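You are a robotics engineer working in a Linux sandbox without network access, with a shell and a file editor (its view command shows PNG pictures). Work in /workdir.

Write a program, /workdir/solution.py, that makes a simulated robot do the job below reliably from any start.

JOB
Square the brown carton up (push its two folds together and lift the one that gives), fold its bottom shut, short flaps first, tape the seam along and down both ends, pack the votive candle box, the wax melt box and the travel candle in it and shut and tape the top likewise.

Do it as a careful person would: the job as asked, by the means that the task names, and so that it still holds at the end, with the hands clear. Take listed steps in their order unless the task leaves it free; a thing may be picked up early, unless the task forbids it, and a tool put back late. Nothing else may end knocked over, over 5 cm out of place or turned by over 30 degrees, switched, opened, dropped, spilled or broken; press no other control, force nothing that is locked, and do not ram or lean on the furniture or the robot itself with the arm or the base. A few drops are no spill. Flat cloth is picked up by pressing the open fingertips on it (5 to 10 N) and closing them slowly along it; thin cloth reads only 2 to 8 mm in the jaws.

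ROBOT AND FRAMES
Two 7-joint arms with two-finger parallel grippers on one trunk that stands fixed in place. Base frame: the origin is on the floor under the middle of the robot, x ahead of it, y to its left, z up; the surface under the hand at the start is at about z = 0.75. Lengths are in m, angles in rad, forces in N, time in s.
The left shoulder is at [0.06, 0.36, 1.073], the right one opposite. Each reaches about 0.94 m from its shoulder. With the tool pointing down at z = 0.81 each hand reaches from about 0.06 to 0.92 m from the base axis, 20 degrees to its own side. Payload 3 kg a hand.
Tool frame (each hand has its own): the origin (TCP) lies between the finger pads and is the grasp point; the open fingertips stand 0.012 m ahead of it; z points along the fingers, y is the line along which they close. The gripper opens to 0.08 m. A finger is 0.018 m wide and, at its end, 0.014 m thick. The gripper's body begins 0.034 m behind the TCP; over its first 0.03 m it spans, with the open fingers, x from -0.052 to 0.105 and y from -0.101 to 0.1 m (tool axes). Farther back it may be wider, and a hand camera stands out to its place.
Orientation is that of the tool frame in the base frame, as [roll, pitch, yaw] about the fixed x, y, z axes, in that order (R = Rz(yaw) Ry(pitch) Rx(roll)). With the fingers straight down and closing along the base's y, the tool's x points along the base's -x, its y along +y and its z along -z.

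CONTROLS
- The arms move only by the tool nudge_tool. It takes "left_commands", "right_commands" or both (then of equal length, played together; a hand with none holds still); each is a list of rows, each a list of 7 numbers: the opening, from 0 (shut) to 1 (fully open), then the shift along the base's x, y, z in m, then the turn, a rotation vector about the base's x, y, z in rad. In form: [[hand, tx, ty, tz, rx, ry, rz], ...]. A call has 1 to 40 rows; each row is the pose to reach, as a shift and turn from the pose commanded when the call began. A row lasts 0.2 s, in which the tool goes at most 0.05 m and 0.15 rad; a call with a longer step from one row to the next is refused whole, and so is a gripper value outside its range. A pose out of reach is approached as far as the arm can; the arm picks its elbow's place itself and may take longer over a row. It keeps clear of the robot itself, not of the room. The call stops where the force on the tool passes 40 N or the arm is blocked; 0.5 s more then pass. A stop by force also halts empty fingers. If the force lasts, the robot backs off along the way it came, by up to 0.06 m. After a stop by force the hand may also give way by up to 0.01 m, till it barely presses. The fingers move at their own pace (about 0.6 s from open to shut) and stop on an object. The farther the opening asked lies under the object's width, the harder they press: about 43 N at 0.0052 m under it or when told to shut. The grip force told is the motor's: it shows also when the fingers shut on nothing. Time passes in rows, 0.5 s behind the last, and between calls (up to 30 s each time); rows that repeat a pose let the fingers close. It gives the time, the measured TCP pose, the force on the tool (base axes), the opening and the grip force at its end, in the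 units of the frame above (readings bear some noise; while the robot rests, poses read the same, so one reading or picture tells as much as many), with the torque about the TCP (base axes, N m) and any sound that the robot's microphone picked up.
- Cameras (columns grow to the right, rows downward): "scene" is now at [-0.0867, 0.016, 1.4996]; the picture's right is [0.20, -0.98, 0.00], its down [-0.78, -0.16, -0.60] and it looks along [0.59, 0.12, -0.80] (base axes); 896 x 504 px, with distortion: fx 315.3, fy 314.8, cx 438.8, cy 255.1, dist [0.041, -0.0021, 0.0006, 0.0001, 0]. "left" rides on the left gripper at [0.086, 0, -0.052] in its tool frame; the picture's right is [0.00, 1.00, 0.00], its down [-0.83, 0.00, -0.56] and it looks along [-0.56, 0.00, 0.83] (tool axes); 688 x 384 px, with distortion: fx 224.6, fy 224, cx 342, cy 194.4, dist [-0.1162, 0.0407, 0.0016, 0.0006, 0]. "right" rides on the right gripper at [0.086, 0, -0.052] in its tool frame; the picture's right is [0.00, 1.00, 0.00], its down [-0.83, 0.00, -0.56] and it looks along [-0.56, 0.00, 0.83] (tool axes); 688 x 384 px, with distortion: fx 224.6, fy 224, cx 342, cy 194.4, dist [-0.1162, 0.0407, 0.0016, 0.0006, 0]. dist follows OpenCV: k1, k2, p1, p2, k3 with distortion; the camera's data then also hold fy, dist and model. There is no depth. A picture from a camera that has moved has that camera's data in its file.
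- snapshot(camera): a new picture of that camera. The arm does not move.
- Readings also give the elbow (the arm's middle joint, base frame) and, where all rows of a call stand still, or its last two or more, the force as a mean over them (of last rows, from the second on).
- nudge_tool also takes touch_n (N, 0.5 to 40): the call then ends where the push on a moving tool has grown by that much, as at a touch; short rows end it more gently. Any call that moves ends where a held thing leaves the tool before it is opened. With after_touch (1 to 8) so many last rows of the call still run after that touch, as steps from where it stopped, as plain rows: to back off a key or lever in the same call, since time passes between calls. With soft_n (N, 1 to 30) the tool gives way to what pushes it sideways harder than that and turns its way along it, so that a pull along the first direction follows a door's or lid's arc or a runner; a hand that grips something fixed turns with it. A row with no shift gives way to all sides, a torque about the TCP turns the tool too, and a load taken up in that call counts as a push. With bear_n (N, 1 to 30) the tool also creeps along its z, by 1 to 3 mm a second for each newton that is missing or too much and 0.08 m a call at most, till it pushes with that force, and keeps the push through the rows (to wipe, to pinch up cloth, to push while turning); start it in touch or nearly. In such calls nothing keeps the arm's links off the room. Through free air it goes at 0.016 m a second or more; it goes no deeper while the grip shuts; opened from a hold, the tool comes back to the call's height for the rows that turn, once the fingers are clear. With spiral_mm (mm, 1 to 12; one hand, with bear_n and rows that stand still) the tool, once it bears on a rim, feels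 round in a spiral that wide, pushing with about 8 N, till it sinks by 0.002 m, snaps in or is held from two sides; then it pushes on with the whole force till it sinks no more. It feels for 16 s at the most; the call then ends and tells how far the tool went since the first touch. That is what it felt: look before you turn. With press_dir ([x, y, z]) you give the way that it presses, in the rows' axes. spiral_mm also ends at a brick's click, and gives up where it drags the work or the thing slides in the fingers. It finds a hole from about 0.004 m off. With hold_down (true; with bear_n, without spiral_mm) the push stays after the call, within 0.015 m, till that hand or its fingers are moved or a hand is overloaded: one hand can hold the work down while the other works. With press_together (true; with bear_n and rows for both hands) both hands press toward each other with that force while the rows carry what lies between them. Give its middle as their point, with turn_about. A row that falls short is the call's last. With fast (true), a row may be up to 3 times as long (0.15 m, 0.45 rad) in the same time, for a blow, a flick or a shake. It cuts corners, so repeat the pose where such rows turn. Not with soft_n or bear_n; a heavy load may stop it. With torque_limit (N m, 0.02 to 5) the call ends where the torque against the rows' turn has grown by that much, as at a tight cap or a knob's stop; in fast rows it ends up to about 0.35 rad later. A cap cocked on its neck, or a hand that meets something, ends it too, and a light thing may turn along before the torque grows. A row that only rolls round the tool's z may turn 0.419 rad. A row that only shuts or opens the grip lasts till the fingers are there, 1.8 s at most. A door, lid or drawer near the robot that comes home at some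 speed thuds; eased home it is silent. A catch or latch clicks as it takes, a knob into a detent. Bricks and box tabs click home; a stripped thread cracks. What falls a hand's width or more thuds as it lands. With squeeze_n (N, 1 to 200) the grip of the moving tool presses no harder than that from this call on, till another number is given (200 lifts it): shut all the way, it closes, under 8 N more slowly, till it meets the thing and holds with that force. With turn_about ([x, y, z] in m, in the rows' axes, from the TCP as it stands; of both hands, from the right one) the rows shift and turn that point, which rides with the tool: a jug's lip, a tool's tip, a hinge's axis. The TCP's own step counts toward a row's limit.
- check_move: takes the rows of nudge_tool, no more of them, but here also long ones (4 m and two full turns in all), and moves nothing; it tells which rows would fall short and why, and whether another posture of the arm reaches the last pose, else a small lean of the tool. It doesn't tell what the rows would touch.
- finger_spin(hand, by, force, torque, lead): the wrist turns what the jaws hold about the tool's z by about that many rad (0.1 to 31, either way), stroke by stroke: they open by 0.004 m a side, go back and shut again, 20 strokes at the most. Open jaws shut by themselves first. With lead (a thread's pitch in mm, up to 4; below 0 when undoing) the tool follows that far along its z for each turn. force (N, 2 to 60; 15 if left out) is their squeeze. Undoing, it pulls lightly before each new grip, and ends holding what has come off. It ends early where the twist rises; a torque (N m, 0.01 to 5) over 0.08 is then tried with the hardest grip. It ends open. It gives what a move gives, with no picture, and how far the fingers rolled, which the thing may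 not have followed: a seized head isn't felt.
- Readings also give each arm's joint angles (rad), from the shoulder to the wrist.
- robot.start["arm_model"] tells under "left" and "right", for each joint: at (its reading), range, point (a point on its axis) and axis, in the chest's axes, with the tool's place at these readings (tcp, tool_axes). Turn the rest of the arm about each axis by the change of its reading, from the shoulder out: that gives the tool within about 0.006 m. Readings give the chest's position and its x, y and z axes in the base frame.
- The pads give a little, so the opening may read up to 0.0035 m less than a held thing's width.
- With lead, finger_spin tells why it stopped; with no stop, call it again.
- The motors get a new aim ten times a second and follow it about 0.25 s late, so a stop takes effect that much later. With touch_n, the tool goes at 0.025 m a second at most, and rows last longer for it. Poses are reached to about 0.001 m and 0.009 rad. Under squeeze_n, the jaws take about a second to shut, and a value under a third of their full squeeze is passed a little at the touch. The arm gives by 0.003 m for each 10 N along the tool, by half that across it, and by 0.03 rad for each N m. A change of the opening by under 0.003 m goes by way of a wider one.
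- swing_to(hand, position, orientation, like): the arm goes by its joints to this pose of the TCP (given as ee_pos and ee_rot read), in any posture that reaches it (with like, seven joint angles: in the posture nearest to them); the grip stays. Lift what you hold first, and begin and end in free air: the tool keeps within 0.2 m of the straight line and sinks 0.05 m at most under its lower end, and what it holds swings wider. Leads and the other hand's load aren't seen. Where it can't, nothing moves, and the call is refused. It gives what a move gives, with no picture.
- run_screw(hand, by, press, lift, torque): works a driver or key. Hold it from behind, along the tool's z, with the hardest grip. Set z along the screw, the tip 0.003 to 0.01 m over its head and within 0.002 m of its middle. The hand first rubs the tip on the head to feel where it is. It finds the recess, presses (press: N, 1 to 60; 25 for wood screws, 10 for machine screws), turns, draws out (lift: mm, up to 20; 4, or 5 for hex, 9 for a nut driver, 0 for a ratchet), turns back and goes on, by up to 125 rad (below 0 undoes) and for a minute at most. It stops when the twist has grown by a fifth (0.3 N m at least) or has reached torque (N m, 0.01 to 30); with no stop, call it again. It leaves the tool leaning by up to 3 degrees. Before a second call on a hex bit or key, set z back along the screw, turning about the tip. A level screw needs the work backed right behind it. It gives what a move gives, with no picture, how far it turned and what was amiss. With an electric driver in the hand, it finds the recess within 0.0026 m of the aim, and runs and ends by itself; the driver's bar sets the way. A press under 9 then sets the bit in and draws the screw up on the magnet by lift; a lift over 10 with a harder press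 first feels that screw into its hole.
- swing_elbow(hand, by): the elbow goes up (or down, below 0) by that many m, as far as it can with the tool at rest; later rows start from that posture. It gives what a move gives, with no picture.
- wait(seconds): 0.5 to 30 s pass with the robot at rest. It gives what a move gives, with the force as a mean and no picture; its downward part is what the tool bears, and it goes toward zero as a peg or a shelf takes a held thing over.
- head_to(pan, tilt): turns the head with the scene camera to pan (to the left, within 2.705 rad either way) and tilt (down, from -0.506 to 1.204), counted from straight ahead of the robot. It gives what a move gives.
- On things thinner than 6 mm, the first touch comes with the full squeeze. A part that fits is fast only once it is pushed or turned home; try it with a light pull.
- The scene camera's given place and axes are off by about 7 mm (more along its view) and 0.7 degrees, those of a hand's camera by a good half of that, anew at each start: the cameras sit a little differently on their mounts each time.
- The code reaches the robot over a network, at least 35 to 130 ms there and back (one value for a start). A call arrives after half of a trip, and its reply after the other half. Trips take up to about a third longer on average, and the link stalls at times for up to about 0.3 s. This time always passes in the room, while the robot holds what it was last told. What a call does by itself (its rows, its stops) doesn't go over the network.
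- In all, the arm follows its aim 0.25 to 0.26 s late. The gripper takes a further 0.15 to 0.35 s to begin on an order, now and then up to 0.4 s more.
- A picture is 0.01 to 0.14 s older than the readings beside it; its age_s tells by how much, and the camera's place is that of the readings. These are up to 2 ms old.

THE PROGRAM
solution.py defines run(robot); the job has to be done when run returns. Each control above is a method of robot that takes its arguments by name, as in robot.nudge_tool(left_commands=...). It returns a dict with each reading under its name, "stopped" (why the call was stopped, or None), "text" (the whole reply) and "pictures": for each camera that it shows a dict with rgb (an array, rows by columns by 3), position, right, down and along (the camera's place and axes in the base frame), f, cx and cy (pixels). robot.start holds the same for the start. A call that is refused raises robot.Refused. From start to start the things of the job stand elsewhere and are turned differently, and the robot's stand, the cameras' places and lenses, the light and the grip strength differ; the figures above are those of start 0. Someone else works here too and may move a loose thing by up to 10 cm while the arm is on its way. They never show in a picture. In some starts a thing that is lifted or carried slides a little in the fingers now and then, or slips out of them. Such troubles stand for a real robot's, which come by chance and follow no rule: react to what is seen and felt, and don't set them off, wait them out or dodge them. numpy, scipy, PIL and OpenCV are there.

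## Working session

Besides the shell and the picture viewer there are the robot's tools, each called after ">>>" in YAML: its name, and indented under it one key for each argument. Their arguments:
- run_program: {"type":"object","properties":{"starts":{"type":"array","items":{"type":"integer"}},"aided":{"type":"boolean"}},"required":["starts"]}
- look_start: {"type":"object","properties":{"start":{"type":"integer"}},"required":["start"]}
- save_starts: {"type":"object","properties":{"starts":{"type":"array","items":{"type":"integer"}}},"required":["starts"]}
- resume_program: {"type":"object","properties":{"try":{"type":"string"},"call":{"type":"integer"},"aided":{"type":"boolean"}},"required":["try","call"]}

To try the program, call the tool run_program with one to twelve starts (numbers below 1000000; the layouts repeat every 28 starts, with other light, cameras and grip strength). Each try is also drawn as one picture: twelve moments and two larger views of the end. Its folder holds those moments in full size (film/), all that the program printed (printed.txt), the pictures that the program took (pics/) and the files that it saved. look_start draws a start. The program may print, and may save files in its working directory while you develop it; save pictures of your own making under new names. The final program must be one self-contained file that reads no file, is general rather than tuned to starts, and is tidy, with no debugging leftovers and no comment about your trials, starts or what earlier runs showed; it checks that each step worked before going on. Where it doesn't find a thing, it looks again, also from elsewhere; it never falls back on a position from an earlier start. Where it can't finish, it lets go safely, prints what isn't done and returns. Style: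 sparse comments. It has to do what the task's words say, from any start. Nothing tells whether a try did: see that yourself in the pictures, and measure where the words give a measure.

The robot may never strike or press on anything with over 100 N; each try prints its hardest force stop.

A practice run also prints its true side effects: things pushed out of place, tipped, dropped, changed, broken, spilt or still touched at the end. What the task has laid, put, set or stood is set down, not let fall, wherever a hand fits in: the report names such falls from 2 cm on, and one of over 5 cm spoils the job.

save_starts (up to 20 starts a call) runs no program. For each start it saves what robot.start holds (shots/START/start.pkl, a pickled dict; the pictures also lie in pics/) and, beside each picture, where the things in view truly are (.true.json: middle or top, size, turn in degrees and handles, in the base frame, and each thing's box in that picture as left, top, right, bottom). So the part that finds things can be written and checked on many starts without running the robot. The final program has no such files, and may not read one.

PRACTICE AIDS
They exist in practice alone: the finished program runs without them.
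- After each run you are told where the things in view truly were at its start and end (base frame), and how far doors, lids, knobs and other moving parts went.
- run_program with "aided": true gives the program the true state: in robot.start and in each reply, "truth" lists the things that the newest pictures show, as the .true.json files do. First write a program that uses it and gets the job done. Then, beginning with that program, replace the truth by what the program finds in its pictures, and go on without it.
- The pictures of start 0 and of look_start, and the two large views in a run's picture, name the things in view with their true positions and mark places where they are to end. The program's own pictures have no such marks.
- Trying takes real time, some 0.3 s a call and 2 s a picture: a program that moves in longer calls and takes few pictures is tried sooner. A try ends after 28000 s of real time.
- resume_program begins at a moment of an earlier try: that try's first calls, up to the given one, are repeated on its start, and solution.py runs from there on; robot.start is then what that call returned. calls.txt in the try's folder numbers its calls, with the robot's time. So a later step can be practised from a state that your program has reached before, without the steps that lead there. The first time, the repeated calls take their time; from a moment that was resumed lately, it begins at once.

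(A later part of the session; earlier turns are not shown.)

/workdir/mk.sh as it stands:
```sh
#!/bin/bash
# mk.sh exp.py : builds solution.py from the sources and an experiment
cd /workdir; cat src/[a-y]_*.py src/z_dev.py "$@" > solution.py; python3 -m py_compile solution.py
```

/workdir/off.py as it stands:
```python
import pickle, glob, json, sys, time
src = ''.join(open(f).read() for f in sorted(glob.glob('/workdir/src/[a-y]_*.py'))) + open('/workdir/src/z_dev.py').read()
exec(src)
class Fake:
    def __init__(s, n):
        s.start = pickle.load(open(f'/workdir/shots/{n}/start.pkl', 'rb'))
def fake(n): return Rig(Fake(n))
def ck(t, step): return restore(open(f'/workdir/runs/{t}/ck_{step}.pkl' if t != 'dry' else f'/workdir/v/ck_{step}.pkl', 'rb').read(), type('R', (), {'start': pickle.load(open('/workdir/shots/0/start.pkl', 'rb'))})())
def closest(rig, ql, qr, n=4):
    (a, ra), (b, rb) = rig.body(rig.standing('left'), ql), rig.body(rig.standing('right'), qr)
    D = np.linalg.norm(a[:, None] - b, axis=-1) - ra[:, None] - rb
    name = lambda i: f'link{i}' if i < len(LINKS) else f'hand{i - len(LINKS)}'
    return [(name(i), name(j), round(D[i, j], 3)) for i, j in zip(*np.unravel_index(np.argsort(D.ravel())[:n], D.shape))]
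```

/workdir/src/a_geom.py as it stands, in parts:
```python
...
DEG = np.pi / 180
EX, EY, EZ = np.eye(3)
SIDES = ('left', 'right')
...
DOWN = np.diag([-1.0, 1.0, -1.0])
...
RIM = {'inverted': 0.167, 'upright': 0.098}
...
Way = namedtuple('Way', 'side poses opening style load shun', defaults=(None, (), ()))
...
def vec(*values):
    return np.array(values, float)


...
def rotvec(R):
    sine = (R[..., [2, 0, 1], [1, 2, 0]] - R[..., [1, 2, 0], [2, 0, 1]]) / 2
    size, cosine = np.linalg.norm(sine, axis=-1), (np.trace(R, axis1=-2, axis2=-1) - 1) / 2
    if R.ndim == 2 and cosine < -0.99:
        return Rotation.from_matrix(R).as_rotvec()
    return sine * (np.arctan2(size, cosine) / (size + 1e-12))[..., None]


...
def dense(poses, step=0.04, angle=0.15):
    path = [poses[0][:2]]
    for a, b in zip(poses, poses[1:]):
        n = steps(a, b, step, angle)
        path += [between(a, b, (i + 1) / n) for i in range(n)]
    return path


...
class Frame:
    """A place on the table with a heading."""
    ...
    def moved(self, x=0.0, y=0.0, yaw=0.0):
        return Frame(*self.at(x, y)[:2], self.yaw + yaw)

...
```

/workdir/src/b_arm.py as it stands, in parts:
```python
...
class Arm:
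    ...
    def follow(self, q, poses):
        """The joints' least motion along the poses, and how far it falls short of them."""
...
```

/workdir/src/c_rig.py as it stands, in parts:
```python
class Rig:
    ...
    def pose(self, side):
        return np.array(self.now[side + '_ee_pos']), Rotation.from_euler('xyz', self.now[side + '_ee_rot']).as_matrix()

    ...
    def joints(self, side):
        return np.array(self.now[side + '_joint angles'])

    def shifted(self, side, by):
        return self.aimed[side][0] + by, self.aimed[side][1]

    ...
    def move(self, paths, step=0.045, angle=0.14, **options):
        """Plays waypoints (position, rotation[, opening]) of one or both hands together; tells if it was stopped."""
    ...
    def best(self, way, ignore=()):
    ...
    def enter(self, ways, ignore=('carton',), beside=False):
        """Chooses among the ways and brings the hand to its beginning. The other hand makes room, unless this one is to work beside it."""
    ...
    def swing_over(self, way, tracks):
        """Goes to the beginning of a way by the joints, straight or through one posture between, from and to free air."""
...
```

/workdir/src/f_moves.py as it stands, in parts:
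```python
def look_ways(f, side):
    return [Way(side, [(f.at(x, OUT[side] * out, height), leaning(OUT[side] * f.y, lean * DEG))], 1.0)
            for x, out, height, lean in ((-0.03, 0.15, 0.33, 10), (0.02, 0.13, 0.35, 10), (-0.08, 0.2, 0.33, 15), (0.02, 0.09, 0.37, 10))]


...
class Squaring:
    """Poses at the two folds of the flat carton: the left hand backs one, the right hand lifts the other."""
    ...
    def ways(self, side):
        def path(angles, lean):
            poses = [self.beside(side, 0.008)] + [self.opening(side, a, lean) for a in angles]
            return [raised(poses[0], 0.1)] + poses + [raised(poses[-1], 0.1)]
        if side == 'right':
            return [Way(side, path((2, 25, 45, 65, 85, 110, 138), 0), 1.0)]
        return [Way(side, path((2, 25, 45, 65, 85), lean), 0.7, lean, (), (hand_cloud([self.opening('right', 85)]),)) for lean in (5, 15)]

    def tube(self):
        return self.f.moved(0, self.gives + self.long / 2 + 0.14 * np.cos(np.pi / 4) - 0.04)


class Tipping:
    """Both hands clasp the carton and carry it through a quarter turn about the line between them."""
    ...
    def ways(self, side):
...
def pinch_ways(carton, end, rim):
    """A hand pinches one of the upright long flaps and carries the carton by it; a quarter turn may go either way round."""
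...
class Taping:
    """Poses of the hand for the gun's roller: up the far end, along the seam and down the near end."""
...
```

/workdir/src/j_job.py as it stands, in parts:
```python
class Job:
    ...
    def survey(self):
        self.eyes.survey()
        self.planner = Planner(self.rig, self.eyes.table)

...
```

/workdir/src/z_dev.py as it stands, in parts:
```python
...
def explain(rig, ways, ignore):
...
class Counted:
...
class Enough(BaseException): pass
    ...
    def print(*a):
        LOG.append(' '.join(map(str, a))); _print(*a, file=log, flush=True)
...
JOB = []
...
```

View /workdir/runs/072_start41/pics/000_scene.png

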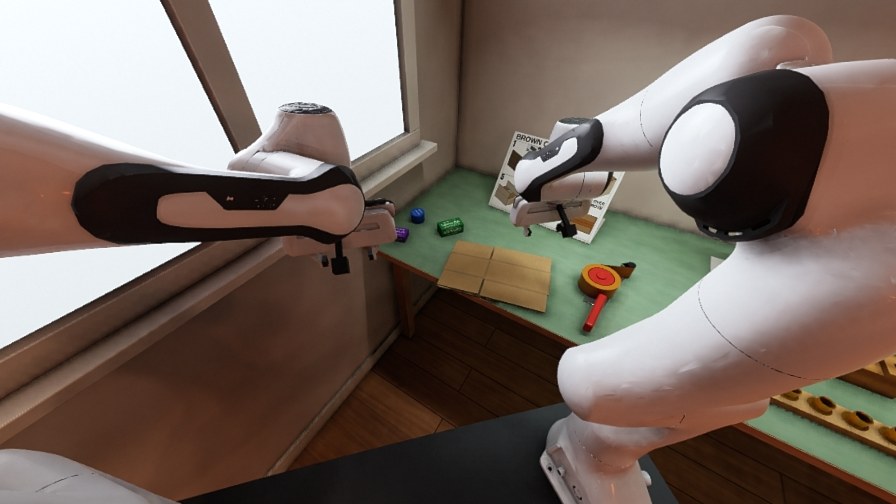

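```bash
cd /workdir && cat > t12.py <<'E'
from off import *
job = ck('072_start41','2square'); pl=job.planner; eyes=job.eyes; rig=job.rig
for f in (Frame(0.567,-0.3309,-8*DEG),Frame(0.5919,-0.3141,0),Frame(0.5797,-0.3167,0)):
    sq=Squaring(f)
    print(f, [explain(rig,sq.ways(s),pl.ignore) for s in SIDES])
    for end in (job.turning, job.site, sq.tube()):
        print(' ',end)
        for s in SIDES: print('    ',s,explain(rig,Tipping('tube',sq.tube(),end).ways(s),pl.ignore))
        print('     pinch', explain(rig,pinch_ways(end.moved(yaw=np.pi/2),job.site,RIM['inverted']),pl.ignore))
E
python t12.py
```

```text
(0.5670, -0.3309, -8.0) ['1.1A 1.1A', '1.2N']
  (0.5464, -0.3809, 34.0)
     left 1.1q7 1.1A 1.0q7 0.9A 0.3q7 0.4q7 0.2q7 0.4q7 1.2A 1.2A 1.1N 1.1A
     right -- -- -- -0.9S -- -- -- -0.0A -- -- -- --
     pinch 1.2N 1.2N 1.1N 0.8q7 1.2N 1.2N 1.1q7 -0.1q2 -- -- -- -- -- -- -- --
  (0.5850, -0.3200, 24.0)
     left 0.4q7 0.8q7 -0.0q7 1.1A -0.1q7 0.3q7 -0.4q7 0.6q5 1.1q7 1.2N 0.6q7 1.2A
     right -- -- -- 0.4A -- -- -- 0.5A -- -- -- 0.3A
     pinch 1.2N 1.2N 1.1N 0.7q7 1.2N 1.2N 1.1q7 -0.0q7 -- -- -- -- -- -- -- --
  (0.5655, -0.3418, -8.0)
     left -- -0.1q7 -- 0.6K -- -- -- 0.4q7 -0.3q7 0.1K -0.9q7 0.4K
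     right 1.1K 1.2N 0.7K 1.2N 1.1K 1.2N 0.7K 1.2N 1.2K 1.2N 0.8K 1.2H
     pinch 1.2N 0.8q7 1.2N 0.3q7 -- -- -- --
(0.5919, -0.3141, 0.0) ['1.2A 1.2A', '1.2N']
  (0.5464, -0.3809, 34.0)
     left 1.0q7 1.1A 0.8q7 0.4q5 0.3q7 0.4q7 0.1q7 -0.1q5 1.2A 1.2A 1.1q7 0.9q5
     right -- -- -- -0.9S -- -- -- -0.0A -- -- -- --
     pinch 1.2N 1.2N 1.1N 0.8q7 1.2N 1.2N 1.1q7 -0.1q2 -- -- -- -- -- -- -- --
  (0.5850, -0.3200, 24.0)
     left 0.4q7 0.8q7 -0.0q7 0.4q5 -0.1q7 0.3q7 -0.4q7 -0.1q5 1.1q7 1.1A 0.6q7 1.1q5
     right -- -- -- 0.4A -- -- -- 0.5A -- -- -- 0.3A
     pinch 1.2N 1.2N 1.1N 0.7q7 1.2N 1.2N 1.1q7 -0.0q7 -- -- -- -- -- -- -- --
  (0.5919, -0.3251, 0.0)
     left -0.6K -0.2K -0.9K 0.3K -0.9S -0.2q7 -- -0.1q5 -0.6K -0.2K -0.8K 0.2K
     right 0.7K 1.2K 0.2K 1.2N 0.9K 1.2N 0.3K 1.2N 0.6K 1.1K 0.2K 1.2K
     pinch 1.2N 1.2N 1.1N 0.7q7 1.2N 1.2N 1.1q7 -0.0q7 -- -- -- -- -- -- -- --
(0.5797, -0.3167, 0.0) ['1.2A 1.2A', '1.2N']
  (0.5464, -0.3809, 34.0)
     left 1.0q7 1.1A 0.8q7 0.3q5 0.3q7 0.4q7 0.1q7 -0.1q5 1.2A 1.2A 1.2N 0.8q5
     right -- -- -- -0.9S -- -- -- -0.0A -- -- -- --
     pinch 1.2N 1.2N 1.1N 0.8q7 1.2N 1.2N 1.1q7 -0.1q2 -- -- -- -- -- -- -- --
  (0.5850, -0.3200, 24.0)
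     left 0.4q7 0.8q7 -0.0q7 0.3q5 -0.1q7 0.3q7 -0.4q7 -0.1q5 1.1q7 1.1A 0.6q7 1.0q5
     right -- -- -- 0.4A -- -- -- 0.5A -- -- -- 0.3A
     pinch 1.2N 1.2N 1.1N 0.7q7 1.2N 1.2N 1.1q7 -0.0q7 -- -- -- -- -- -- -- --
  (0.5797, -0.3277, 0.0)
     left -0.3K 0.1K -0.9q7 0.2q5 -0.5K -0.0q7 -- -0.1q5 -0.3K 0.1K -0.6q7 0.5K
     right 0.9K 1.2K 0.4K 1.2N 1.1K 1.2N 0.5K 1.2N 0.8K 1.2K 0.4K 1.2K
     pinch 1.2q7 1.2N 1.1N 0.8q7 1.2N 1.2N 1.1q7 -0.1q7 -- -- -- -- -- -- -- --
```

```bash
cd /workdir && cut -c1-200 runs/072_start55/log.txt | head -120
```

```text
== 0survey call 0 t 0
14 SEE tape (0.5284, -0.2208, 5.7) err -0,-1,0.7 [wax  n34 a0.64 f0.59 m0.82; trav n40 a0.77 f0.77 m0.92; all n1573 a0.95 f0.86]
14 SEE voti (0.4289, 0.4722, 139.4) err -0,0,-0.6 []
14 SEE wax  (0.3224, 0.4106, 65.5) err 1,-0,-0.5 []
14 SEE trav (0.5364, 0.4578, 0.3) err 0,-0,0.0 []
14 SEE flat (0.4085, 0.1475, -34.1) err 1,0,0.1 v [] sq2
table (0.2530, 0.6400, 0.0) leaflets [(0.6028, 0.1270, -3.0), (0.6460, -0.6260, -2.0)] clutter [(0.31, -0.87, 0.58, -0.51), (0.36, -0.48, 0.55, -0.38)]
mounts [-1  1 -1  1 -7  7] [ 2  2 -2  2 -3  0] [-1  0 -1  3  0 -2]
== 1plan call 5 t 14
site (0.3900, 0.0700, -3.0) turning (0.4699, 0.0658, -3.0)
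== 2square call 5 t 14
flat (0.4085, 0.1475, -34.1) to (0.4691, 0.0508, 0.0)
47 SEE flat (0.4082, 0.1473, -34.2) err 1,-0,-0.0 v [flat n555 a0.96 f0.86] sq2
  vacant 0.000
66 dragged L -1,1,3 R -1,0,4 sq2 @56,-96,36.2
74 SEE flat (0.4654, 0.0508, 1.7) err 0,-0,-0.3 v [flat n541 a0.88 f0.82] sq2
  vacant 0.001
87 pushed -0.1698 0.1999 L 0,23,2 R 0,-21,2 sq2 @0,-0,0.3
90 opened 25 L 0,12,-2 R 0,-11,2 sq25 @1,-29,0.1
93 opened 60 L 0,2,0 R -1,-2,0 sq57 @1,-46,0.5
95 opened 85 L -2,12,12 R -3,-10,10 sq79 @1,-16,0.4
96 borne L -1,12,10 R -4,-12,16 sq79 @1,-16,0.5
105 creased L 0,0,0 R 0,-7,21 sq135 @-0,42,0.6
== 3review call 46 t 110
116 SEE tube (0.4661, 0.0452, 2.0) err 0,-1,0.3 v 4 -9 0 -1 0 [tube n293 a0.87 f0.61] sq86
== 4tip call 51 t 116
  vacant 0.000
134 clasped -0.0032 [(-44, 52), (-44, 52)] L 0,8,3 R 1,-8,0 sq90 @-0,0,0.2
140 set down L 0,9,0 R -1,-9,2 sq89 @4,21,-4.5
== 5review call 64 t 143
158 SEE inverted (0.4711, 0.0662, 87.0) err 2,0,-0.2 v 0 0 -1 0 0 [inve n221 a0.88 f0.49; tube n122 a0.71 f0.25] sq89
== 6carry call 73 t 158
  vacant 0.000
165 pinched right 0.0032 L 0,0,-1 R 0,0,-1 sq89 @-1,1,-0.1
== 7review call 82 t 175
179 SEE inverted (0.3948, 0.0693, -3.4) err -1,-0,0.3 v 5 2 2 -1 0 [inve n198 a0.80 f0.40] sq85
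== 8crease_shorts call 87 t 179
  vacant 0.002
185 on short L -1,1,5 R 0,0,0 sq85 @1,0,-0.3
189 short L -1,0,3 R 1,0,0 Bl105 sq87 @3,-3,-1.4
194 on short L -1,1,8 R -1,0,0 Bl53 sq87 @1,-3,-1.4
198 short L 1,0,4 R 0,0,0 Bl64 Br106 sq88 @1,1,-0.8
== 9review call 98 t 200
203 SEE inverted (0.3941, 0.0722, -3.9) err -1,0,0.6 v 3 -1 1 50 50 [inve n246 a0.91 f0.43] Bl53 Br54 sq87
== 10seal call 103 t 203
  vacant 0.002
210 held L -1,0,5 R 0,0,0 Bl91 Br91 sq87 @11,-0,-2.3
221 right 45 L 0,0,5 R 3,-1,5 Bk46 Bl91 Br92 sq87 @11,-0,-2.6
231 right shut L 0,0,-1 R 1,0,9 B= sq87 @8,1,-2.0
243 left 62 L 0,-1,5 R 2,2,10 B= Bf61 sq87 @8,2,-2.0
250 seam held L -2,0,16 R 1,1,-1 B= sq87 @9,1,-2.3
    (0.4016, 0.0741, -6.3) [0.0006 0.0011 0.0128] [ 3. 91. 90. 90. 90.]
    (0.3975, 0.0754, -5.9) [0.0027 0.0012 0.0154] [-1. 45. 56. 50. 50.]
    (0.3974, 0.0755, -5.8) [0.0027 0.0012 0.0154] [-1. -1. 56. 50. 50.]
250 SEE inverted (0.4016, 0.0741, -6.3) err -1,1,-0.0 v 3 91 90 90 90 [shut n102 a0.94 f0.49; shut n79 a0.83 f0.40; shut n79 a0.82 f0.42] B= sq87
255 SEE tape (0.5322, -0.2191, 5.4) err 3,1,0.4 [tape n197 a0.92 f0.90]
  held [ 3.1 -1.2 -4.3] [1.  0.7] 68 0.83
269 gun 0.0218 31.0 L -2,0,16 R 0,0,-4 B= sq87 @1,-1,-2.5
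  LOW 269 right -0.00 [-0.   1.8  2.3  2.   1.8  0.4  3.7]
Trouble in seal: the right hand cannot reach its place
  RETRY 269 seal:2068 bring_gun:2078 enter:472 
== 11lay_gun call 143 t 275
  held [-3.1 -0.8 -1.9] [ 0.1 -0. ] 78 0.97
  STOP 281.6 stopped in row 12 (right hand): the held thing left the tool; the commanded pose is now the measured one [('right', array([0.0351, 0.0023, 0.0802]))]
Trouble in lay_gun: the tape gun slipped out
  RETRY 282 lay_gun:2127 
== 12review call 151 t 286
291 SEE inverted (0.3997, 0.0759, -8.1) err -0,-1,0.1 v 3 52 44 51 50 [inve n215 a0.88 f0.41; inve n214 a0.81 f0.38; inve n214 a0.81 f0.38] Bf53 Bk53 Bl89 Br89 sq88
291 SEE tape (0.5381, -0.2446, -2.6) err  [tape n40 a0.53 f0.42; tape n73 a0.81 f0.74 m0.68]
== 13take_gun call 156 t 291
298 SEE tape (0.5411, -0.2426, -2.7) err 3,1,0.3 [tape n188 a0.90 f0.87]
  held [ 1.6 -0.6 -3.2] [0.4 0.5] 70 0.89
311 gun 0.0218 31.2 L 0,0,0 R 1,0,-3 Bf53 Bk53 Bl89 Br89 sq88 @-0,1,-0.1
== 14lay_gun call 166 t 311
  held [-2.1 -0.6 -1.8] [-0.  -0.1] 75 0.96
  STOP 314.1 stopped in row 3 (right hand): the held thing left the tool; the commanded pose is now the measured one [('right', array([0.0439, 0.0043, 0.1209]))]
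Trouble in lay_gun: the tape gun slipped out
  RETRY 314 lay_gun:2127 
== 15review call 174 t 318
322 SEE inverted (0.3989, 0.0761, -8.0) err -1,-1,0.3 v 2 53 54 52 46 [inve n226 a0.82 f0.43] Bf53 Bk53 Bl89 Br89 sq88
322 SEE tape (0.5486, -0.2544, 20.8) err  [tape n66 a0.72 f0.54; tape n99 a0.88 f0.84 m0.79]
== 16take_gun call 179 t 322
326 SEE tape (0.5498, -0.2525, 20.5) err 2,2,0.5 [tape n206 a0.95 f0.95]
  held [ 1.7 -0.7 -2.9] [0.4 0.7] 74 0.85
339 gun 0.0219 30.7 L 0,0,0 R 0,-1,-5 Bf53 Bk53 Bl89 Br89 sq88 @1,0,-0.3
== 17lay_gun call 189 t 339
  held [-2.7 -0.6 -2.3] [0.5 0. ] 79 0.95
355 SEE tape (0.5366, -0.2178, 5.6) err 3,1,0.6 [tape n197 a0.91 f0.91]
== 18plan call 200 t 355
site (0.3900, 0.0700, -3.0) turning (0.4699, 0.0658, -3.0)
== 19seal call 200 t 355
391 right 45 L 0,0,0 R 0,-1,2 Bf53 Bk56 Bl89 Br89 sq88 @1,1,-0.3
399 right shut L 0,0,0 R -1,1,9 B= Bf52 sq88 @2,3,-0.2
408 left 62 L 0,0,2 R -2,0,9 B= Bf63 sq88 @2,3,0.0
415 seam held L -2,0,16 R 0,1,2 B= sq88 @2,2,0.1
    (0.3989, 0.0785, -8.0) [0.0007 0.0008 0.0112] [ 2. 90. 90. 90. 90.]
    (0.3995, 0.0785, -8.1) [0.0014 0.0009 0.0124] [ 3. 45. 45. 50. 50.]
    (0.3994, 0.0785, -8.0) [0.0014 0.001  0.0135] [ 3. 53. 45. 50. 50.]
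415 SEE inverted (0.3989, 0.0785, -8.0) err -2,0,-0.1 v 2 90 90 90 90 [shut n125 a0.92 f0.51; shut n103 a0.92 f0.46; shut n103 a0.90 f0.44] B= sq88
421 SEE tape (0.5367, -0.2179, 5.6) err 3,1,0.6 [tape n196 a0.91 f0.91]
  held [ 2.9 -0.8 -4.8] [1.8 0.7] 71 0.83
435 gun 0.0220 31.3 L -2,1,16 R 1,0,-4 B= sq88 @2,-0,-2.0
  LOW 435 right -0.28 [-1.9  2.2 -0.1  1.1  2.   0.7 -1.7]
Trouble in seal: the right hand cannot reach its place
  RETRY 435 seal:2068 bring_gun:2078 enter:472 
== 20lay_gun call 231 t 441
  held [-2.8 -0.6 -2.3] [-0.5 -0.1] 74 0.96
457 SEE tape (0.5419, -0.2158, 5.5) err 3,1,0.5 [tape n195 a0.91 f0.90]
== 21review call 241 t 457
462 SEE inverted (0.3965, 0.0798, -8.8) err -1,-1,-0.0 v 2 53 54 51 48 [inve n238 a0.84 f0.45; inve n236 a0.83 f0.45; inve n199 a0.75 f0.36] Bf52 Bk52 Bl88 Br88 sq88
== 22plan call 246 t 462
site (0.3900, 0.0700, -3.0) turning (0.4699, 0.0658, -3.0)
== 23seal call 246 t 462
496 right 45 L 0,0,0 R 0,0,1 Bf52 Bk56 Bl88 Br88 sq88 @1,1,0.0
504 right shut L 0,0,-1 R 0,1,10 B= Bf52 sq89 @2,4,0.0
510 left 62 L 1,-1,1 R -1,1,11 B= Bf64 sq89 @2,4,-0.3
516 seam held L -3,2,18 R 0,0,-1 B= sq89 @2,3,-0.3
    (0.3971, 0.0835, -9.0) [0.0008 0.001  0.014 ] [ 1. 90. 90. 89. 90.]
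    (0.3975, 0.0840, -8.6) [0.0014 0.0011 0.0126] [ 2. 45. 45. 50. 50.]
    (0.3975, 0.0839, -8.5) [0.0013 0.0011 0.0127] [ 2. 53. 45. 50. 50.]
```

```bash
cd /workdir && cat > t12.py <<'E'
from off import *
job = ck('072_start55','10seal'); pl=job.planner; eyes=job.eyes; rig=job.rig
print(rig.arm['right'].limits.T)
for f in (Frame(0.39,0.07,-3*DEG),Frame(0.4016,0.074,-6.3*DEG),Frame(0.399,0.0785,-8*DEG),Frame(0.39,0.055,3*DEG),Frame(0.40,0.06,-2*DEG),Frame(0.39,0.055,9*DEG),Frame(0.39,0.03,3*DEG)):
    print(f,[explain(rig,Taping(f,r).ways(),pl.ignore) for r in (0.167,0.098)])
    w=Taping(f,0.167).ways()[0]
    m,tr=rig.best(w,pl.ignore)
    if tr is not None:
        L=rig.arm['right'].limits; d=np.minimum(tr[0]-L[:,0],L[:,1]-tr[0]); k=np.unravel_index(d.argmin(),d.shape); print('   ',rig.marks[:,0].round(2),k,len(d),tr[0][k[0]].round(2), tr[0][0].round(2))
E
python t12.py; sed -n 120,260p runs/072_start55/log.txt | cut -c1-170 | grep -v SEE | tail -42
```

```text
[[-2.8623 -1.7279 -2.8623  0.1047 -2.8623 -0.576  -3.6477]
 [ 2.8623  1.7279  2.8623  3.0369  2.8623  3.1241  2.0769]]
(0.3900, 0.0700, -3.0) ['0.2q5 0.3q5 0.4q5', 'leaf-9 0.6q5 0.6q5']
    [  0.13   1.68   1.96   1.26   1.83   0.4  100.  ] (18, 4) 26 [-1.16  0.28  2.35  2.91  2.8   1.11 -0.96] [-0.72  0.66  1.4   2.04  1.53  0.66  0.89]
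(0.4016, 0.0740, -6.3) ['-0.1q5 -0.1q5 -0.0q5', 'leaf-17 0.3q5 0.3q5']
    [ -0.14   0.83   2.03   0.78   1.68   0.47 100.  ] (16, 4) 26 [-1.06  0.57  2.23  2.8   2.88  0.79 -1.1 ] [-0.76  0.95  1.57  2.04  1.36  0.37  0.88]
(0.3990, 0.0785, -8.0) ['-0.4q5 -0.4q5 -0.3q5', 'leaf-12 -0.0q5 0.1q5']
    [ -0.37   0.81   2.04   1.09   1.66   0.47 100.  ] (16, 4) 26 [-1.03  0.52  2.24  2.78  2.95  0.82 -1.11] [-0.77  0.96  1.59  2.06  1.42  0.33  0.82]
(0.3900, 0.0550, 3.0) ['0.2q4 0.2q4 0.3q4', 'leaf-17 0.4q4 0.5q4']
    [  0.15   0.6    1.48   0.73   1.5    0.48 100.  ] (18, 3) 26 [-1.01  0.58  1.97  2.97  2.49  0.93 -1.1 ] [-0.73  0.92  1.51  2.02  1.14  0.54  1.08]
(0.4000, 0.0600, -2.0) ['0.4q4 0.4q4 0.5q4', 'leaf-21 0.5q4 0.6H']
    [  0.3    0.7    1.75   0.51   1.58   0.47 100.  ] (18, 3) 26 [-0.97  0.43  2.04  2.93  2.68  1.03 -1.07] [-0.76  0.93  1.54  2.03  1.24  0.46  1.  ]
(0.3900, 0.0550, 9.0) ['0.2q4 0.2q4 0.3q4', 'leaf-22 0.3A 0.2q4']
    [  0.14   0.3    0.89   0.43   1.38   0.51 100.  ] (18, 3) 26 [-1.02  0.84  1.81  2.97  2.23  0.7  -1.13] [-0.65  0.93  1.45  1.94  1.03  0.64  1.17]
(0.3900, 0.0300, 3.0) ['-0.1q4 -0.1q4 0.1q4', 'leaf-19 0.2q4 0.3q4']
    [ -0.07   0.6    1.78   0.64   1.4    0.45 100.  ] (18, 3) 26 [-1.15  0.65  2.02  3.04  2.43  0.89 -1.1 ] [-0.81  0.92  1.53  2.06  1.12  0.57  1.09]
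== 28lay_gun call 322 t 644
  held [-2.6 -0.7 -1.9] [-0.3 -0. ] 80 0.98
== 29review call 331 t 660
== 30plan call 336 t 665
site (0.3900, 0.0700, -3.0) turning (0.4699, 0.0658, -3.0)
== 31seal call 336 t 665
699 right 45 L -1,0,-1 R 0,-1,-1 Bf52 Bk56 Bl88 Br88 sq89 @1,-0,-0.0
707 right shut L -1,0,0 R 0,-1,10 B= Bf52 sq89 @2,3,0.2
  LOW 707 left 0.39 [ 0.3  1.1  2.5 12.4  1.5  1.2  2.4]
712 left 62 L 0,-1,1 R 0,0,11 B= Bf63 sq89 @2,3,0.2
719 seam held L -3,1,18 R 0,0,0 B= sq88 @2,3,0.2
    (0.3919, 0.0971, -11.8) [0.0008 0.0007 0.0091] [ 2. 90. 90. 90. 90.]
    (0.3924, 0.0972, -11.8) [0.0014 0.0008 0.0098] [ 2. 45. 45. 50. 50.]
    (0.3924, 0.0972, -11.8) [0.0014 0.0008 0.0098] [ 2. 53. 45. 50. 50.]
  held [ 5.6 -1.   2.1] [-4.2  0.9] 68 0.86
738 gun 0.0218 31.0 L -3,1,17 R 0,0,-5 B= sq88 @1,-0,-1.1
  LOW 738 right -0.28 [-1.9  2.3 -0.4  1.9  2.   0.7 -1.8]
Trouble in seal: the right hand cannot reach its place
  RETRY 738 seal:2068 bring_gun:2078 enter:472 
== 32lay_gun call 365 t 744
  held [-2.4 -0.9 -2.7] [-0.6 -0. ] 76 0.97
== 33review call 376 t 761
== 34plan call 381 t 766
site (0.3900, 0.0700, -3.0) turning (0.4699, 0.0658, -3.0)
== 35seal call 381 t 766
800 right 45 L 1,0,0 R 0,-1,0 Bf52 Bk56 Bl88 Br88 sq89 @1,0,-0.2
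808 right shut L -1,0,0 R -2,1,10 B= Bf52 sq89 @2,3,-0.2
  LOW 808 left 0.33 [ 0.2  1.1  2.5 12.4  1.4  1.3  2.6]
814 left 62 L 0,0,1 R -2,1,11 B= Bf64 sq89 @2,3,-0.2
820 seam held L -6,2,19 R 0,1,0 B= sq89 @2,2,0.1
    (0.3889, 0.1013, -12.7) [0.0008 0.0009 0.0097] [ 2. 90. 90. 90. 90.]
    (0.3894, 0.1010, -12.5) [0.0013 0.0008 0.0098] [ 2. 45. 45. 50. 50.]
    (0.3893, 0.1009, -12.5) [0.0015 0.0008 0.01  ] [ 2. 52. 45. 50. 50.]
  held [ 3.9 -0.9 -3.4] [2. 0.] 70 0.84
839 gun 0.0217 30.6 L -4,1,17 R 0,0,-4 B= sq89 @1,-1,-0.6
  LOW 839 right -0.32 [-1.8  2.3 -0.5  2.1  2.   0.7 -1.4]
Trouble in seal: the right hand cannot reach its place
  RETRY 839 seal:2068 bring_gun:2078 enter:472 
  STOP 845.5 stopped in row 14 (right hand): the held thing left the tool; the commanded pose is now the measured one [('left', array([0.001 , 0.    , 0.0009])), ('right'
  held [ 4.  -0.9 16.2] [-18.8   0.2] 13 0.81
  AUDIT 858 right limit -0.39 agility 0.10 ['head -0.427', 'walls -0.427', 'leaflets -0.427', 'votive candle box -0.427', 'wax melt box -0.427', 'travel candle -0.427', '
== 36end call 419 t 866
```

```bash
cd /workdir && cat > exp/lim.py <<'E'
def run(robot):
    job = Job(Counted(robot)); JOB[:] = [job]; rig = job.rig; job.survey()
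    arm = rig.arm['right']
    for f in (Frame(0.399,0.0785,-8*DEG), Frame(0.39,0.03,3*DEG), Frame(0.392,0.097,-12*DEG)):
        way = Taping(f, 0.167).ways()[1]._replace(load=())
        m, tr = rig.best(way, ('carton',))
        print(f, m[0].round(2))
        rig.enter(look_ways(f, 'left')[:0] + [Way('left', [(vec(0.42, 0.45, 1.15), DOWN)], 1.0)], ())
        if not rig.swing_over(way, tr): print('no swing'); continue
        P = dense(way.poses); t = arm.follow(rig.joints('right')[None], P)[0][0]
        for k in range(3, len(P), 3):
            s = rig.move({'right': P[k-2:k+1]})
            print(k, s, rig.joints('right').round(2), t[k].round(2), (1000*(rig.pose('right')[0]-P[k][0])).round(1), (rotvec(rig.pose('right')[1] @ P[k][1].T)/DEG).round(1))
        rig.move({'right': [rig.shifted('right', EZ*0.1)]})
E
./mk.sh exp/lim.py
```

```text
(no output)
```

>>> run_program:
  starts: [55]
  aided: true

```text
start 55: the program ran to its end; ended at 78 s after 43 calls; force stops 0; side effects: none; picture: runs/073_start55/film.png
truly, at the start (base frame, m): votive candle box middle [0.429, 0.472, 0.77], turned 140.0 degrees; brown carton inside top [0.412, 0.229, 0.823], turned -124.0 degrees; wax melt box middle [0.321, 0.411, 0.764], turned 66.0 degrees; travel candle middle [0.536, 0.458, 0.77], turned -53.0 degrees; carton leaflet middle [0.695, 0.122, 0.883], turned -93.0 degrees; brown carton front top flap middle [0.516, 0.158, 0.752], turned to 0.0 degrees (shut 90.0, open 0.0); brown carton left top flap middle [0.53, 0.185, 0.758], turned to 0.0 degrees (shut 90.0, open 0.0); brown carton back top flap middle [0.438, 0.042, 0.761], turned to 0.0 degrees (shut 90.0, open 0.0); red tape gun middle [0.554, -0.2, 0.779], turned 5.0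 degrees; brown carton left wall middle [0.464, 0.23, 0.758], turned to 2.0 degrees (shut 90.0, open 0.0); brown carton left bottom flap middle [0.398, 0.275, 0.758], turned to 0.0 degrees (shut 90.0, open 0.0); brown carton back wall middle [0.368, 0.089, 0.761], turned to 178.0 degrees (shut 90.0, open 0.0); brown carton front bottom flap middle [0.378, 0.252, 0.752], turned to 0.0 degrees (shut 90.0, open 0.0); brown carton back bottom flap middle [0.299, 0.136, 0.761], turned to 0.0 degrees (shut 90.0, open 0.0)
truly, at the end (base frame, m): votive candle box middle [0.429, 0.472, 0.77], turned 140.0 degrees; brown carton inside top [0.412, 0.229, 0.823], turned -124.0 degrees; wax melt box middle [0.321, 0.411, 0.764], turned 66.0 degrees; travel candle middle [0.536, 0.458, 0.77], turned -53.0 degrees; brown carton back bottom flap middle [0.299, 0.136, 0.761], turned to 0.0 degrees (shut 90.0, open 0.0); brown carton back wall middle [0.368, 0.089, 0.761], turned to 178.0 degrees (shut 90.0, open 0.0); brown carton left bottom flap middle [0.398, 0.275, 0.758], turned to 0.0 degrees (shut 90.0, open 0.0); brown carton front bottom flap middle [0.378, 0.252, 0.752], turned to 0.0 degrees (shut 90.0, open 0.0)
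truly, parts that move: brown carton front top flap turns from 90 (shut) to 0 (open) degrees: 0 at the start, 0 to 0 on the way, 0 at the end; brown carton left top flap turns from 90 (shut) to 0 (open) degrees: 0 at the start, 0 to 0 on the way, 0 at the end; brown carton back top flap turns from 90 (shut) to 0 (open) degrees: 0 at the start, 0 to 0 on the way, 0 at the end; brown carton left wall turns from 90 (shut) to 0 (open) degrees: 2 at the start, 2 to 2 on the way, 2 at the end; brown carton left bottom flap turns from 90 (shut) to 0 (open) degrees: 0 at the start, 0 to 0 on the way, 0 at the end; brown carton back wall turns from 90 (shut) to 0 (open) degrees: 178 at the start, 178 to 178 on the way, 178 at the end; brown carton front bottom flap turns from 90 (shut) to 0 (open) degrees: 0 at the start, 0 to 0 on the way, 0 at the end; brown carton back bottom flap turns from 90 (shut) to 0 (open) degrees: 0 at the start, 0 to 0 on the way, 0 at the end
.4  0.5 -0.1] [-0.2  0.4  0. ]
21 False [-1.12  0.93  1.89  2.9   2.27  0.56 -0.64] [-1.17  0.85  1.95  2.91  2.26  0.62 -0.57] [-1.   0.3 -2.4] [0.1 0.3 0.1]
24 False [-1.23  1.06  2.28  2.82  2.52  0.29 -0.58] [-1.27  1.03  2.33  2.83  2.46  0.32 -0.49] [-0.3  0.8 -2.1] [-0.1  0.3 -0.2]
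(0.3920, 0.0970, -12.0) -0.93
3 False [-0.66  1.66  1.71  1.96  1.92 -0.18 -0.36] [-0.65  1.68  1.72  1.95  1.95 -0.19 -0.4 ] [-0.3 -1.5  1.4] [-0.2 -0.3 -0.1]
6 False [-0.73  1.27  1.69  2.09  2.25  0.05 -0.38] [-0.73  1.26  1.69  2.1   2.2   0.06 -0.32] [-1.3 -0.8 -0.2] [-0.1  0.3 -0.3]
9 False [-0.81  0.96  1.71  2.37  2.55  0.37 -0.61] [-0.82  0.91  1.72  2.38  2.53  0.4  -0.54] [ 1.7 -1.1 -0.3] [-0.1  0.2 -0.1]
12 False [-0.84  0.68  1.87  2.58  2.8   0.65 -0.92] [-0.86  0.64  1.89  2.59  2.8   0.67 -0.86] [1.5 0.4 0.6] [-0.3 -0.4  0.1]
  AUDIT 72 right limit -0.25 agility 0.33 []
  TEXT 73 ['right hand out of reach, approached as far as the arm can: row 1 (row 1: joint 5 at its end (1 is at the shoulder); short by 0.006 m and 0.017 rad)']
  STOP 72.8 None [('right', array([ 0.0793, -0.0166,  0.0112]))]
15 True [-1.2   0.35  2.31  2.66  2.86  0.8  -0.67] [-0.83  0.45  2.12  2.7   3.12  0.88 -1.2 ] [ 79.3 -16.6  11.2] [ 2.7 12.8 -0.1]
  AUDIT 73 right limit -0.28 agility 0.36 []
  TEXT 75 ['right hand out of reach, approached as far as the arm can: row 1 (row 1: joint 5 at its end (1 is at the shoulder); short by 0.024 m and 0.052 rad)']
  STOP 74.8 None [('right', array([ 0.0658, -0.0152,  0.069 ]))]
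18 True [-1.54  0.27  2.68  2.68  2.86  0.86 -0.58] [-0.68  0.19  1.96  2.73  3.07  1.08 -0.93] [ 65.8 -15.2  69. ] [1.9 8.6 0.3]
  AUDIT 75 right limit -0.18 agility 0.41 []
  TEXT 76 ['right hand out of reach, approached as far as the arm can: row 1 (row 1: joint 5 at its end (1 is at the shoulder); short by 0.031 m and 0.017 rad)']
  STOP 76.1 None [('right', array([ 0.0149, -0.0048,  0.0341]))]
21 True [-1.24  0.31  2.38  2.68  2.86  0.86 -0.67] [-0.76  0.39  1.9   2.7   2.91  0.93 -0.69] [14.9 -4.8 34.1] [ -2.1 -10.5   0.9]
  AUDIT 76 right limit -0.18 agility 0.33 []
  TEXT 77 ['right hand out of reach, approached as far as the arm can: row 1 (row 1: joint 5 at its end (1 is at the shoulder); short by 0.007 m and 0.052 rad)']
  STOP 76.9 None [('right', array([ 0.0253, -0.0062, -0.0707]))]
24 True [-1.23  0.31  2.38  2.68  2.87  0.86 -0.63] [-0.97  0.62  2.2   2.61  3.1   0.63 -0.91] [ 25.3  -6.2 -70.7] [-1.7 -8.   1.3]
  AUDIT 77 right limit -0.06 agility 0.31 []
```

```bash
cd /workdir && cut -c1-200 runs/073_start55/printed.txt | sed -n 9,36p
```

```text
3 False [-0.72  1.1   1.46  2.11  1.56  0.36  0.38] [-0.71  1.1   1.46  2.1   1.54  0.34  0.39] [-1.5 -0.9 -0.5] [0.5 0.  0.1]
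6 False [-0.81  1.03  1.65  2.2   1.76  0.26  0.28] [-0.8   1.05  1.65  2.2   1.75  0.25  0.28] [ 0.2 -0.2  2. ] [ 0.2 -0.1  0. ]
9 False [-0.91  0.82  1.77  2.42  2.25  0.43 -0.21] [-0.9   0.87  1.76  2.42  2.27  0.4  -0.26] [-1.2  0.7  1.2] [-0.   0.2  0.1]
12 False [-1.03  0.62  2.    2.65  2.6   0.65 -0.67] [-1.01  0.65  1.97  2.64  2.6   0.64 -0.69] [-2.  -0.5  1.2] [ 0.1 -0.2 -0.1]
  AUDIT 39 right limit -0.09 agility 0.34 []
  TEXT 41 ['right hand out of reach, approached as far as the arm can: row 3 (row 3: joint 5 at its end (1 is at the shoulder); short by 0.022 m and 0.052 rad)']
  STOP 40.8 None [('right', array([ 0.0198, -0.0041,  0.0028]))]
15 True [-1.46  0.38  2.66  2.79  2.85  0.86 -0.77] [-1.04  0.52  2.25  2.78  2.95  0.82 -1.11] [19.8 -4.1  2.8] [0.8 3.3 0.7]
  AUDIT 41 right limit -0.12 agility 0.38 []
  TEXT 42 ['right hand out of reach, approached as far as the arm can: row 1 (row 1: joint 5 at its end (1 is at the shoulder); short by 0.012 m and 0.035 rad)']
  STOP 41.7 None [('right', array([ 0.0088, -0.0023,  0.056 ]))]
18 True [-1.18  0.43  2.37  2.79  2.86  0.85 -0.92] [-0.92  0.28  2.11  2.82  2.89  1.06 -0.91] [ 8.8 -2.3 56. ] [ 0.1 -0.5  1. ]
  AUDIT 42 right limit 0.01 agility 0.32 []
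21 False [-1.12  0.33  2.2   2.77  2.75  0.95 -0.49] [-0.97  0.43  2.03  2.76  2.74  0.9  -0.6 ] [ 1.3  1.8 -0.3] [ 0.1  0.2 -0.2]
  AUDIT 43 right limit -0.02 agility 0.33 []
24 False [-1.32  0.57  2.5   2.67  2.86  0.59 -0.55] [-1.13  0.67  2.3   2.67  2.92  0.56 -0.75] [1.8 0.4 1.3] [ 0.1  0.1 -0.2]
  AUDIT 45 right limit -0.08 agility 0.29 []
(0.3900, 0.0300, 3.0) -0.06
3 False [-0.77  1.07  1.42  2.14  1.13  0.52  0.76] [-0.77  1.08  1.42  2.13  1.12  0.51  0.76] [-1.1 -1.8  1.7] [0.1 0.1 0.1]
6 False [-0.92  1.02  1.64  2.29  1.24  0.41  0.75] [-0.91  1.02  1.63  2.28  1.23  0.43  0.75] [-1.1  0.1  0.3] [-0.3  0.3 -0.4]
9 False [-1.02  1.21  1.83  2.55  1.56  0.18  0.23] [-1.01  1.2   1.83  2.55  1.56  0.18  0.23] [-0.3 -2.7 -1.1] [ 0.   0.3 -0.2]
12 False [-1.15  1.03  1.98  2.76  2.15  0.36 -0.52] [-1.12  1.08  1.95  2.74  2.14  0.31 -0.55] [-2.1 -0.  -0.2] [-0.1 -0.  -0.4]
15 False [-1.28  0.9   2.26  2.99  2.53  0.58 -0.99] [-1.26  0.92  2.24  2.98  2.52  0.56 -1.01] [-1.6 -0.7 -1.7] [-0.   0.3 -0.5]
  AUDIT 57 right limit -0.00 agility 0.25 []
18 False [-1.12  0.76  1.94  3.    2.39  0.77 -1.02] [-1.16  0.71  2.    3.01  2.38  0.82 -0.97] [-0.4  0.5 -0.1] [-0.2  0.4  0. ]
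21 False [-1.12  0.93  1.89  2.9   2.27  0.56 -0.64] [-1.17  0.85  1.95  2.91  2.26  0.62 -0.57] [-1.   0.3 -2.4] [0.1 0.3 0.1]
24 False [-1.23  1.06  2.28  2.82  2.52  0.29 -0.58] [-1.27  1.03  2.33  2.83  2.46  0.32 -0.49] [-0.3  0.8 -2.1] [-0.1  0.3 -0.2]
(0.3920, 0.0970, -12.0) -0.93
```

```bash
cd /workdir && for s in 43 45; do echo "--- $s"; grep -n -E "spread_longs|AUDIT|TEXT|STOP|Trouble|RETRY|LOW|==.*pack" runs/072_start$s/log.txt | cut -c1-230 | grep -v snap | head -30; done
```

```text
--- 43
61:Trouble in seal: the tape did not take
62:  RETRY 355 seal:2068 tape:2142 up_far_end:1724 
106:== 20spread_longs call 427 t 695
108:  AUDIT 705 left limit 0.45 agility 0.18 ['head -0.006', 'walls -0.006', 'leaflets -0.006', 'votive candle box -0.006', 'wax melt box -0.006', 'travel candle -0.006', 'clutter -0.006']
109:  AUDIT 710 left limit 0.45 agility 0.18 ['head -0.021', 'walls -0.021', 'leaflets -0.021', 'votive candle box -0.021', 'wax melt box -0.021', 'travel candle -0.021', 'clutter -0.021']
112:== 22pack call 440 t 724
113:Trouble in pack: there is no clear way for the left arm
114:  RETRY 738 pack:2255 move_goods:2198 pick:2180 enter:481 
115:  AUDIT 743 left limit 0.54 agility 0.29 ['head -0.048', 'walls -0.048', 'leaflets -0.048', 'votive candle box -0.048', 'wax melt box -0.048', 'travel candle -0.048', 'clutter -0.048']
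120:== 25pack call 451 t 754
121:Trouble in pack: there is no clear way for the left arm
122:  RETRY 772 pack:2255 move_goods:2198 pick:2180 enter:481 
123:  AUDIT 777 left limit 0.60 agility 0.36 ['head -0.060', 'walls -0.060', 'leaflets -0.060', 'votive candle box -0.060', 'wax melt box -0.060', 'travel candle -0.060', 'clutter -0.060']
124:  TEXT 779 ['the left forearm leant on something, up to 22 N']
125:  STOP 779.2 stopped in row 3 (left hand): the arm was blocked (forearm on something outside); the commanded pose is now th [('left', array([ 0.008 , -0.0121, -0.0235])), ('right', array([ 0.0008, -0.0016, -0.0264]))]
126:  AUDIT 779 left limit 0.63 agility 0.35 ['head -0.060', 'walls -0.060', 'leaflets -0.060', 'votive candle box -0.060', 'wax melt box -0.060', 'travel candle -0.060', 'clutter -0.060']
127:  TEXT 780 ['the left forearm leant on something, up to 22 N']
128:  STOP 780.3 stopped in row 2 (left hand): the arm was blocked (forearm on something outside); the commanded pose is now th [('left', array([ 0.0037, -0.0054, -0.0106]))]
130:  TEXT 800 ['the left forearm leant on something, up to 10 N']
134:== 28pack call 464 t 800
135:  TEXT 830 ['the left forearm leant on something, up to 14 N']
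136:Trouble in pack: there is no clear way for the left arm
137:  RETRY 830 pack:2255 move_goods:2198 pick:2180 enter:481 
142:== 31pack call 476 t 846
152:== 32pack call 508 t 920
158:== 33pack call 527 t 952
196:  STOP 1122.2 stopped in row 17 (right hand): the held thing left the tool; the commanded pose is now the measured one [('right', array([-0.0124, -0.0007, -0.0568]))]
--- 45
92:== 17spread_longs call 359 t 589
94:  AUDIT 596 apart -0.003 (12, 12)
95:  AUDIT 604 left limit 0.40 agility 0.15 ['head -0.025', 'walls -0.025', 'leaflets -0.025', 'wax melt box -0.025', 'travel candle -0.025', 'clutter -0.025', 'votive candle box -0.025']
98:== 19pack call 371 t 609
99:Trouble in pack: there is no clear way for the left arm
100:  RETRY 616 pack:2255 move_goods:2198 pick:2180 enter:481 
101:  AUDIT 620 left limit 0.49 agility 0.31 ['head -0.052', 'walls -0.052', 'leaflets -0.052', 'wax melt box -0.052', 'travel candle -0.052', 'clutter -0.052', 'votive candle box -0.052']
102:  TEXT 622 ['the left forearm leant on something, up to 19 N']
103:  STOP 621.7 stopped in row 3 (left hand): the arm was blocked (forearm on something outside); the commanded pose is now th [('left', array([ 0.0003, -0.0018, -0.0139])), ('right', array([ 0.0003,  0.001 , -0.0006]))]
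104:  AUDIT 622 left limit 0.54 agility 0.36 ['head -0.051', 'walls -0.051', 'leaflets -0.051', 'wax melt box -0.051', 'travel candle -0.051', 'clutter -0.051', 'votive candle box -0.051']
105:  TEXT 624 ['the left forearm leant on something, up to 55 N']
106:  STOP 623.5 stopped in row 1 (left hand): the arm was blocked (forearm on something outside); the commanded pose is now th [('left', array([-0.0002, -0.0023, -0.0069]))]
111:== 22pack call 384 t 633
112:Trouble in pack: there is no clear way for the left arm
113:  RETRY 647 pack:2255 move_goods:2198 pick:2180 enter:481 
114:  AUDIT 650 left limit 0.55 agility 0.37 ['head -0.047', 'walls -0.047', 'leaflets -0.047', 'wax melt box -0.047', 'travel candle -0.047', 'clutter -0.047', 'votive candle box -0.047']
115:  TEXT 651 ['the left forearm leant on something, up to 27 N']
116:  STOP 650.9 stopped in row 3 (left hand): the arm was blocked (forearm on something outside); the commanded pose is now th [('left', array([ 0.0001, -0.0028, -0.0264])), ('right', array([-0.0002,  0.0004, -0.026 ]))]
117:  AUDIT 651 left limit 0.56 agility 0.38 ['head -0.046', 'walls -0.046', 'leaflets -0.046', 'wax melt box -0.046', 'travel candle -0.046', 'clutter -0.046', 'votive candle box -0.046']
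118:  TEXT 652 ['the left forearm leant on something, up to 53 N']
119:  STOP 652.4 stopped in row 2 (left hand): the arm was blocked (forearm on something outside); the commanded pose is now th [('left', array([-0.0013, -0.0048, -0.0184]))]
120:  TEXT 653 ['the left forearm leant on something, up to 5 N']
122:  TEXT 658 ['the left forearm leant on something, up to 8 N']
123:  TEXT 664 ['the left forearm leant on something, up to 7 N']
127:== 25pack call 397 t 664
128:  TEXT 680 ['the left forearm leant on something, up to 11 N']
129:Trouble in pack: there is no clear way for the left arm
130:  RETRY 680 pack:2255 move_goods:2198 pick:2180 enter:481 
135:== 28pack call 411 t 694
145:== 29pack call 445 t 775
```

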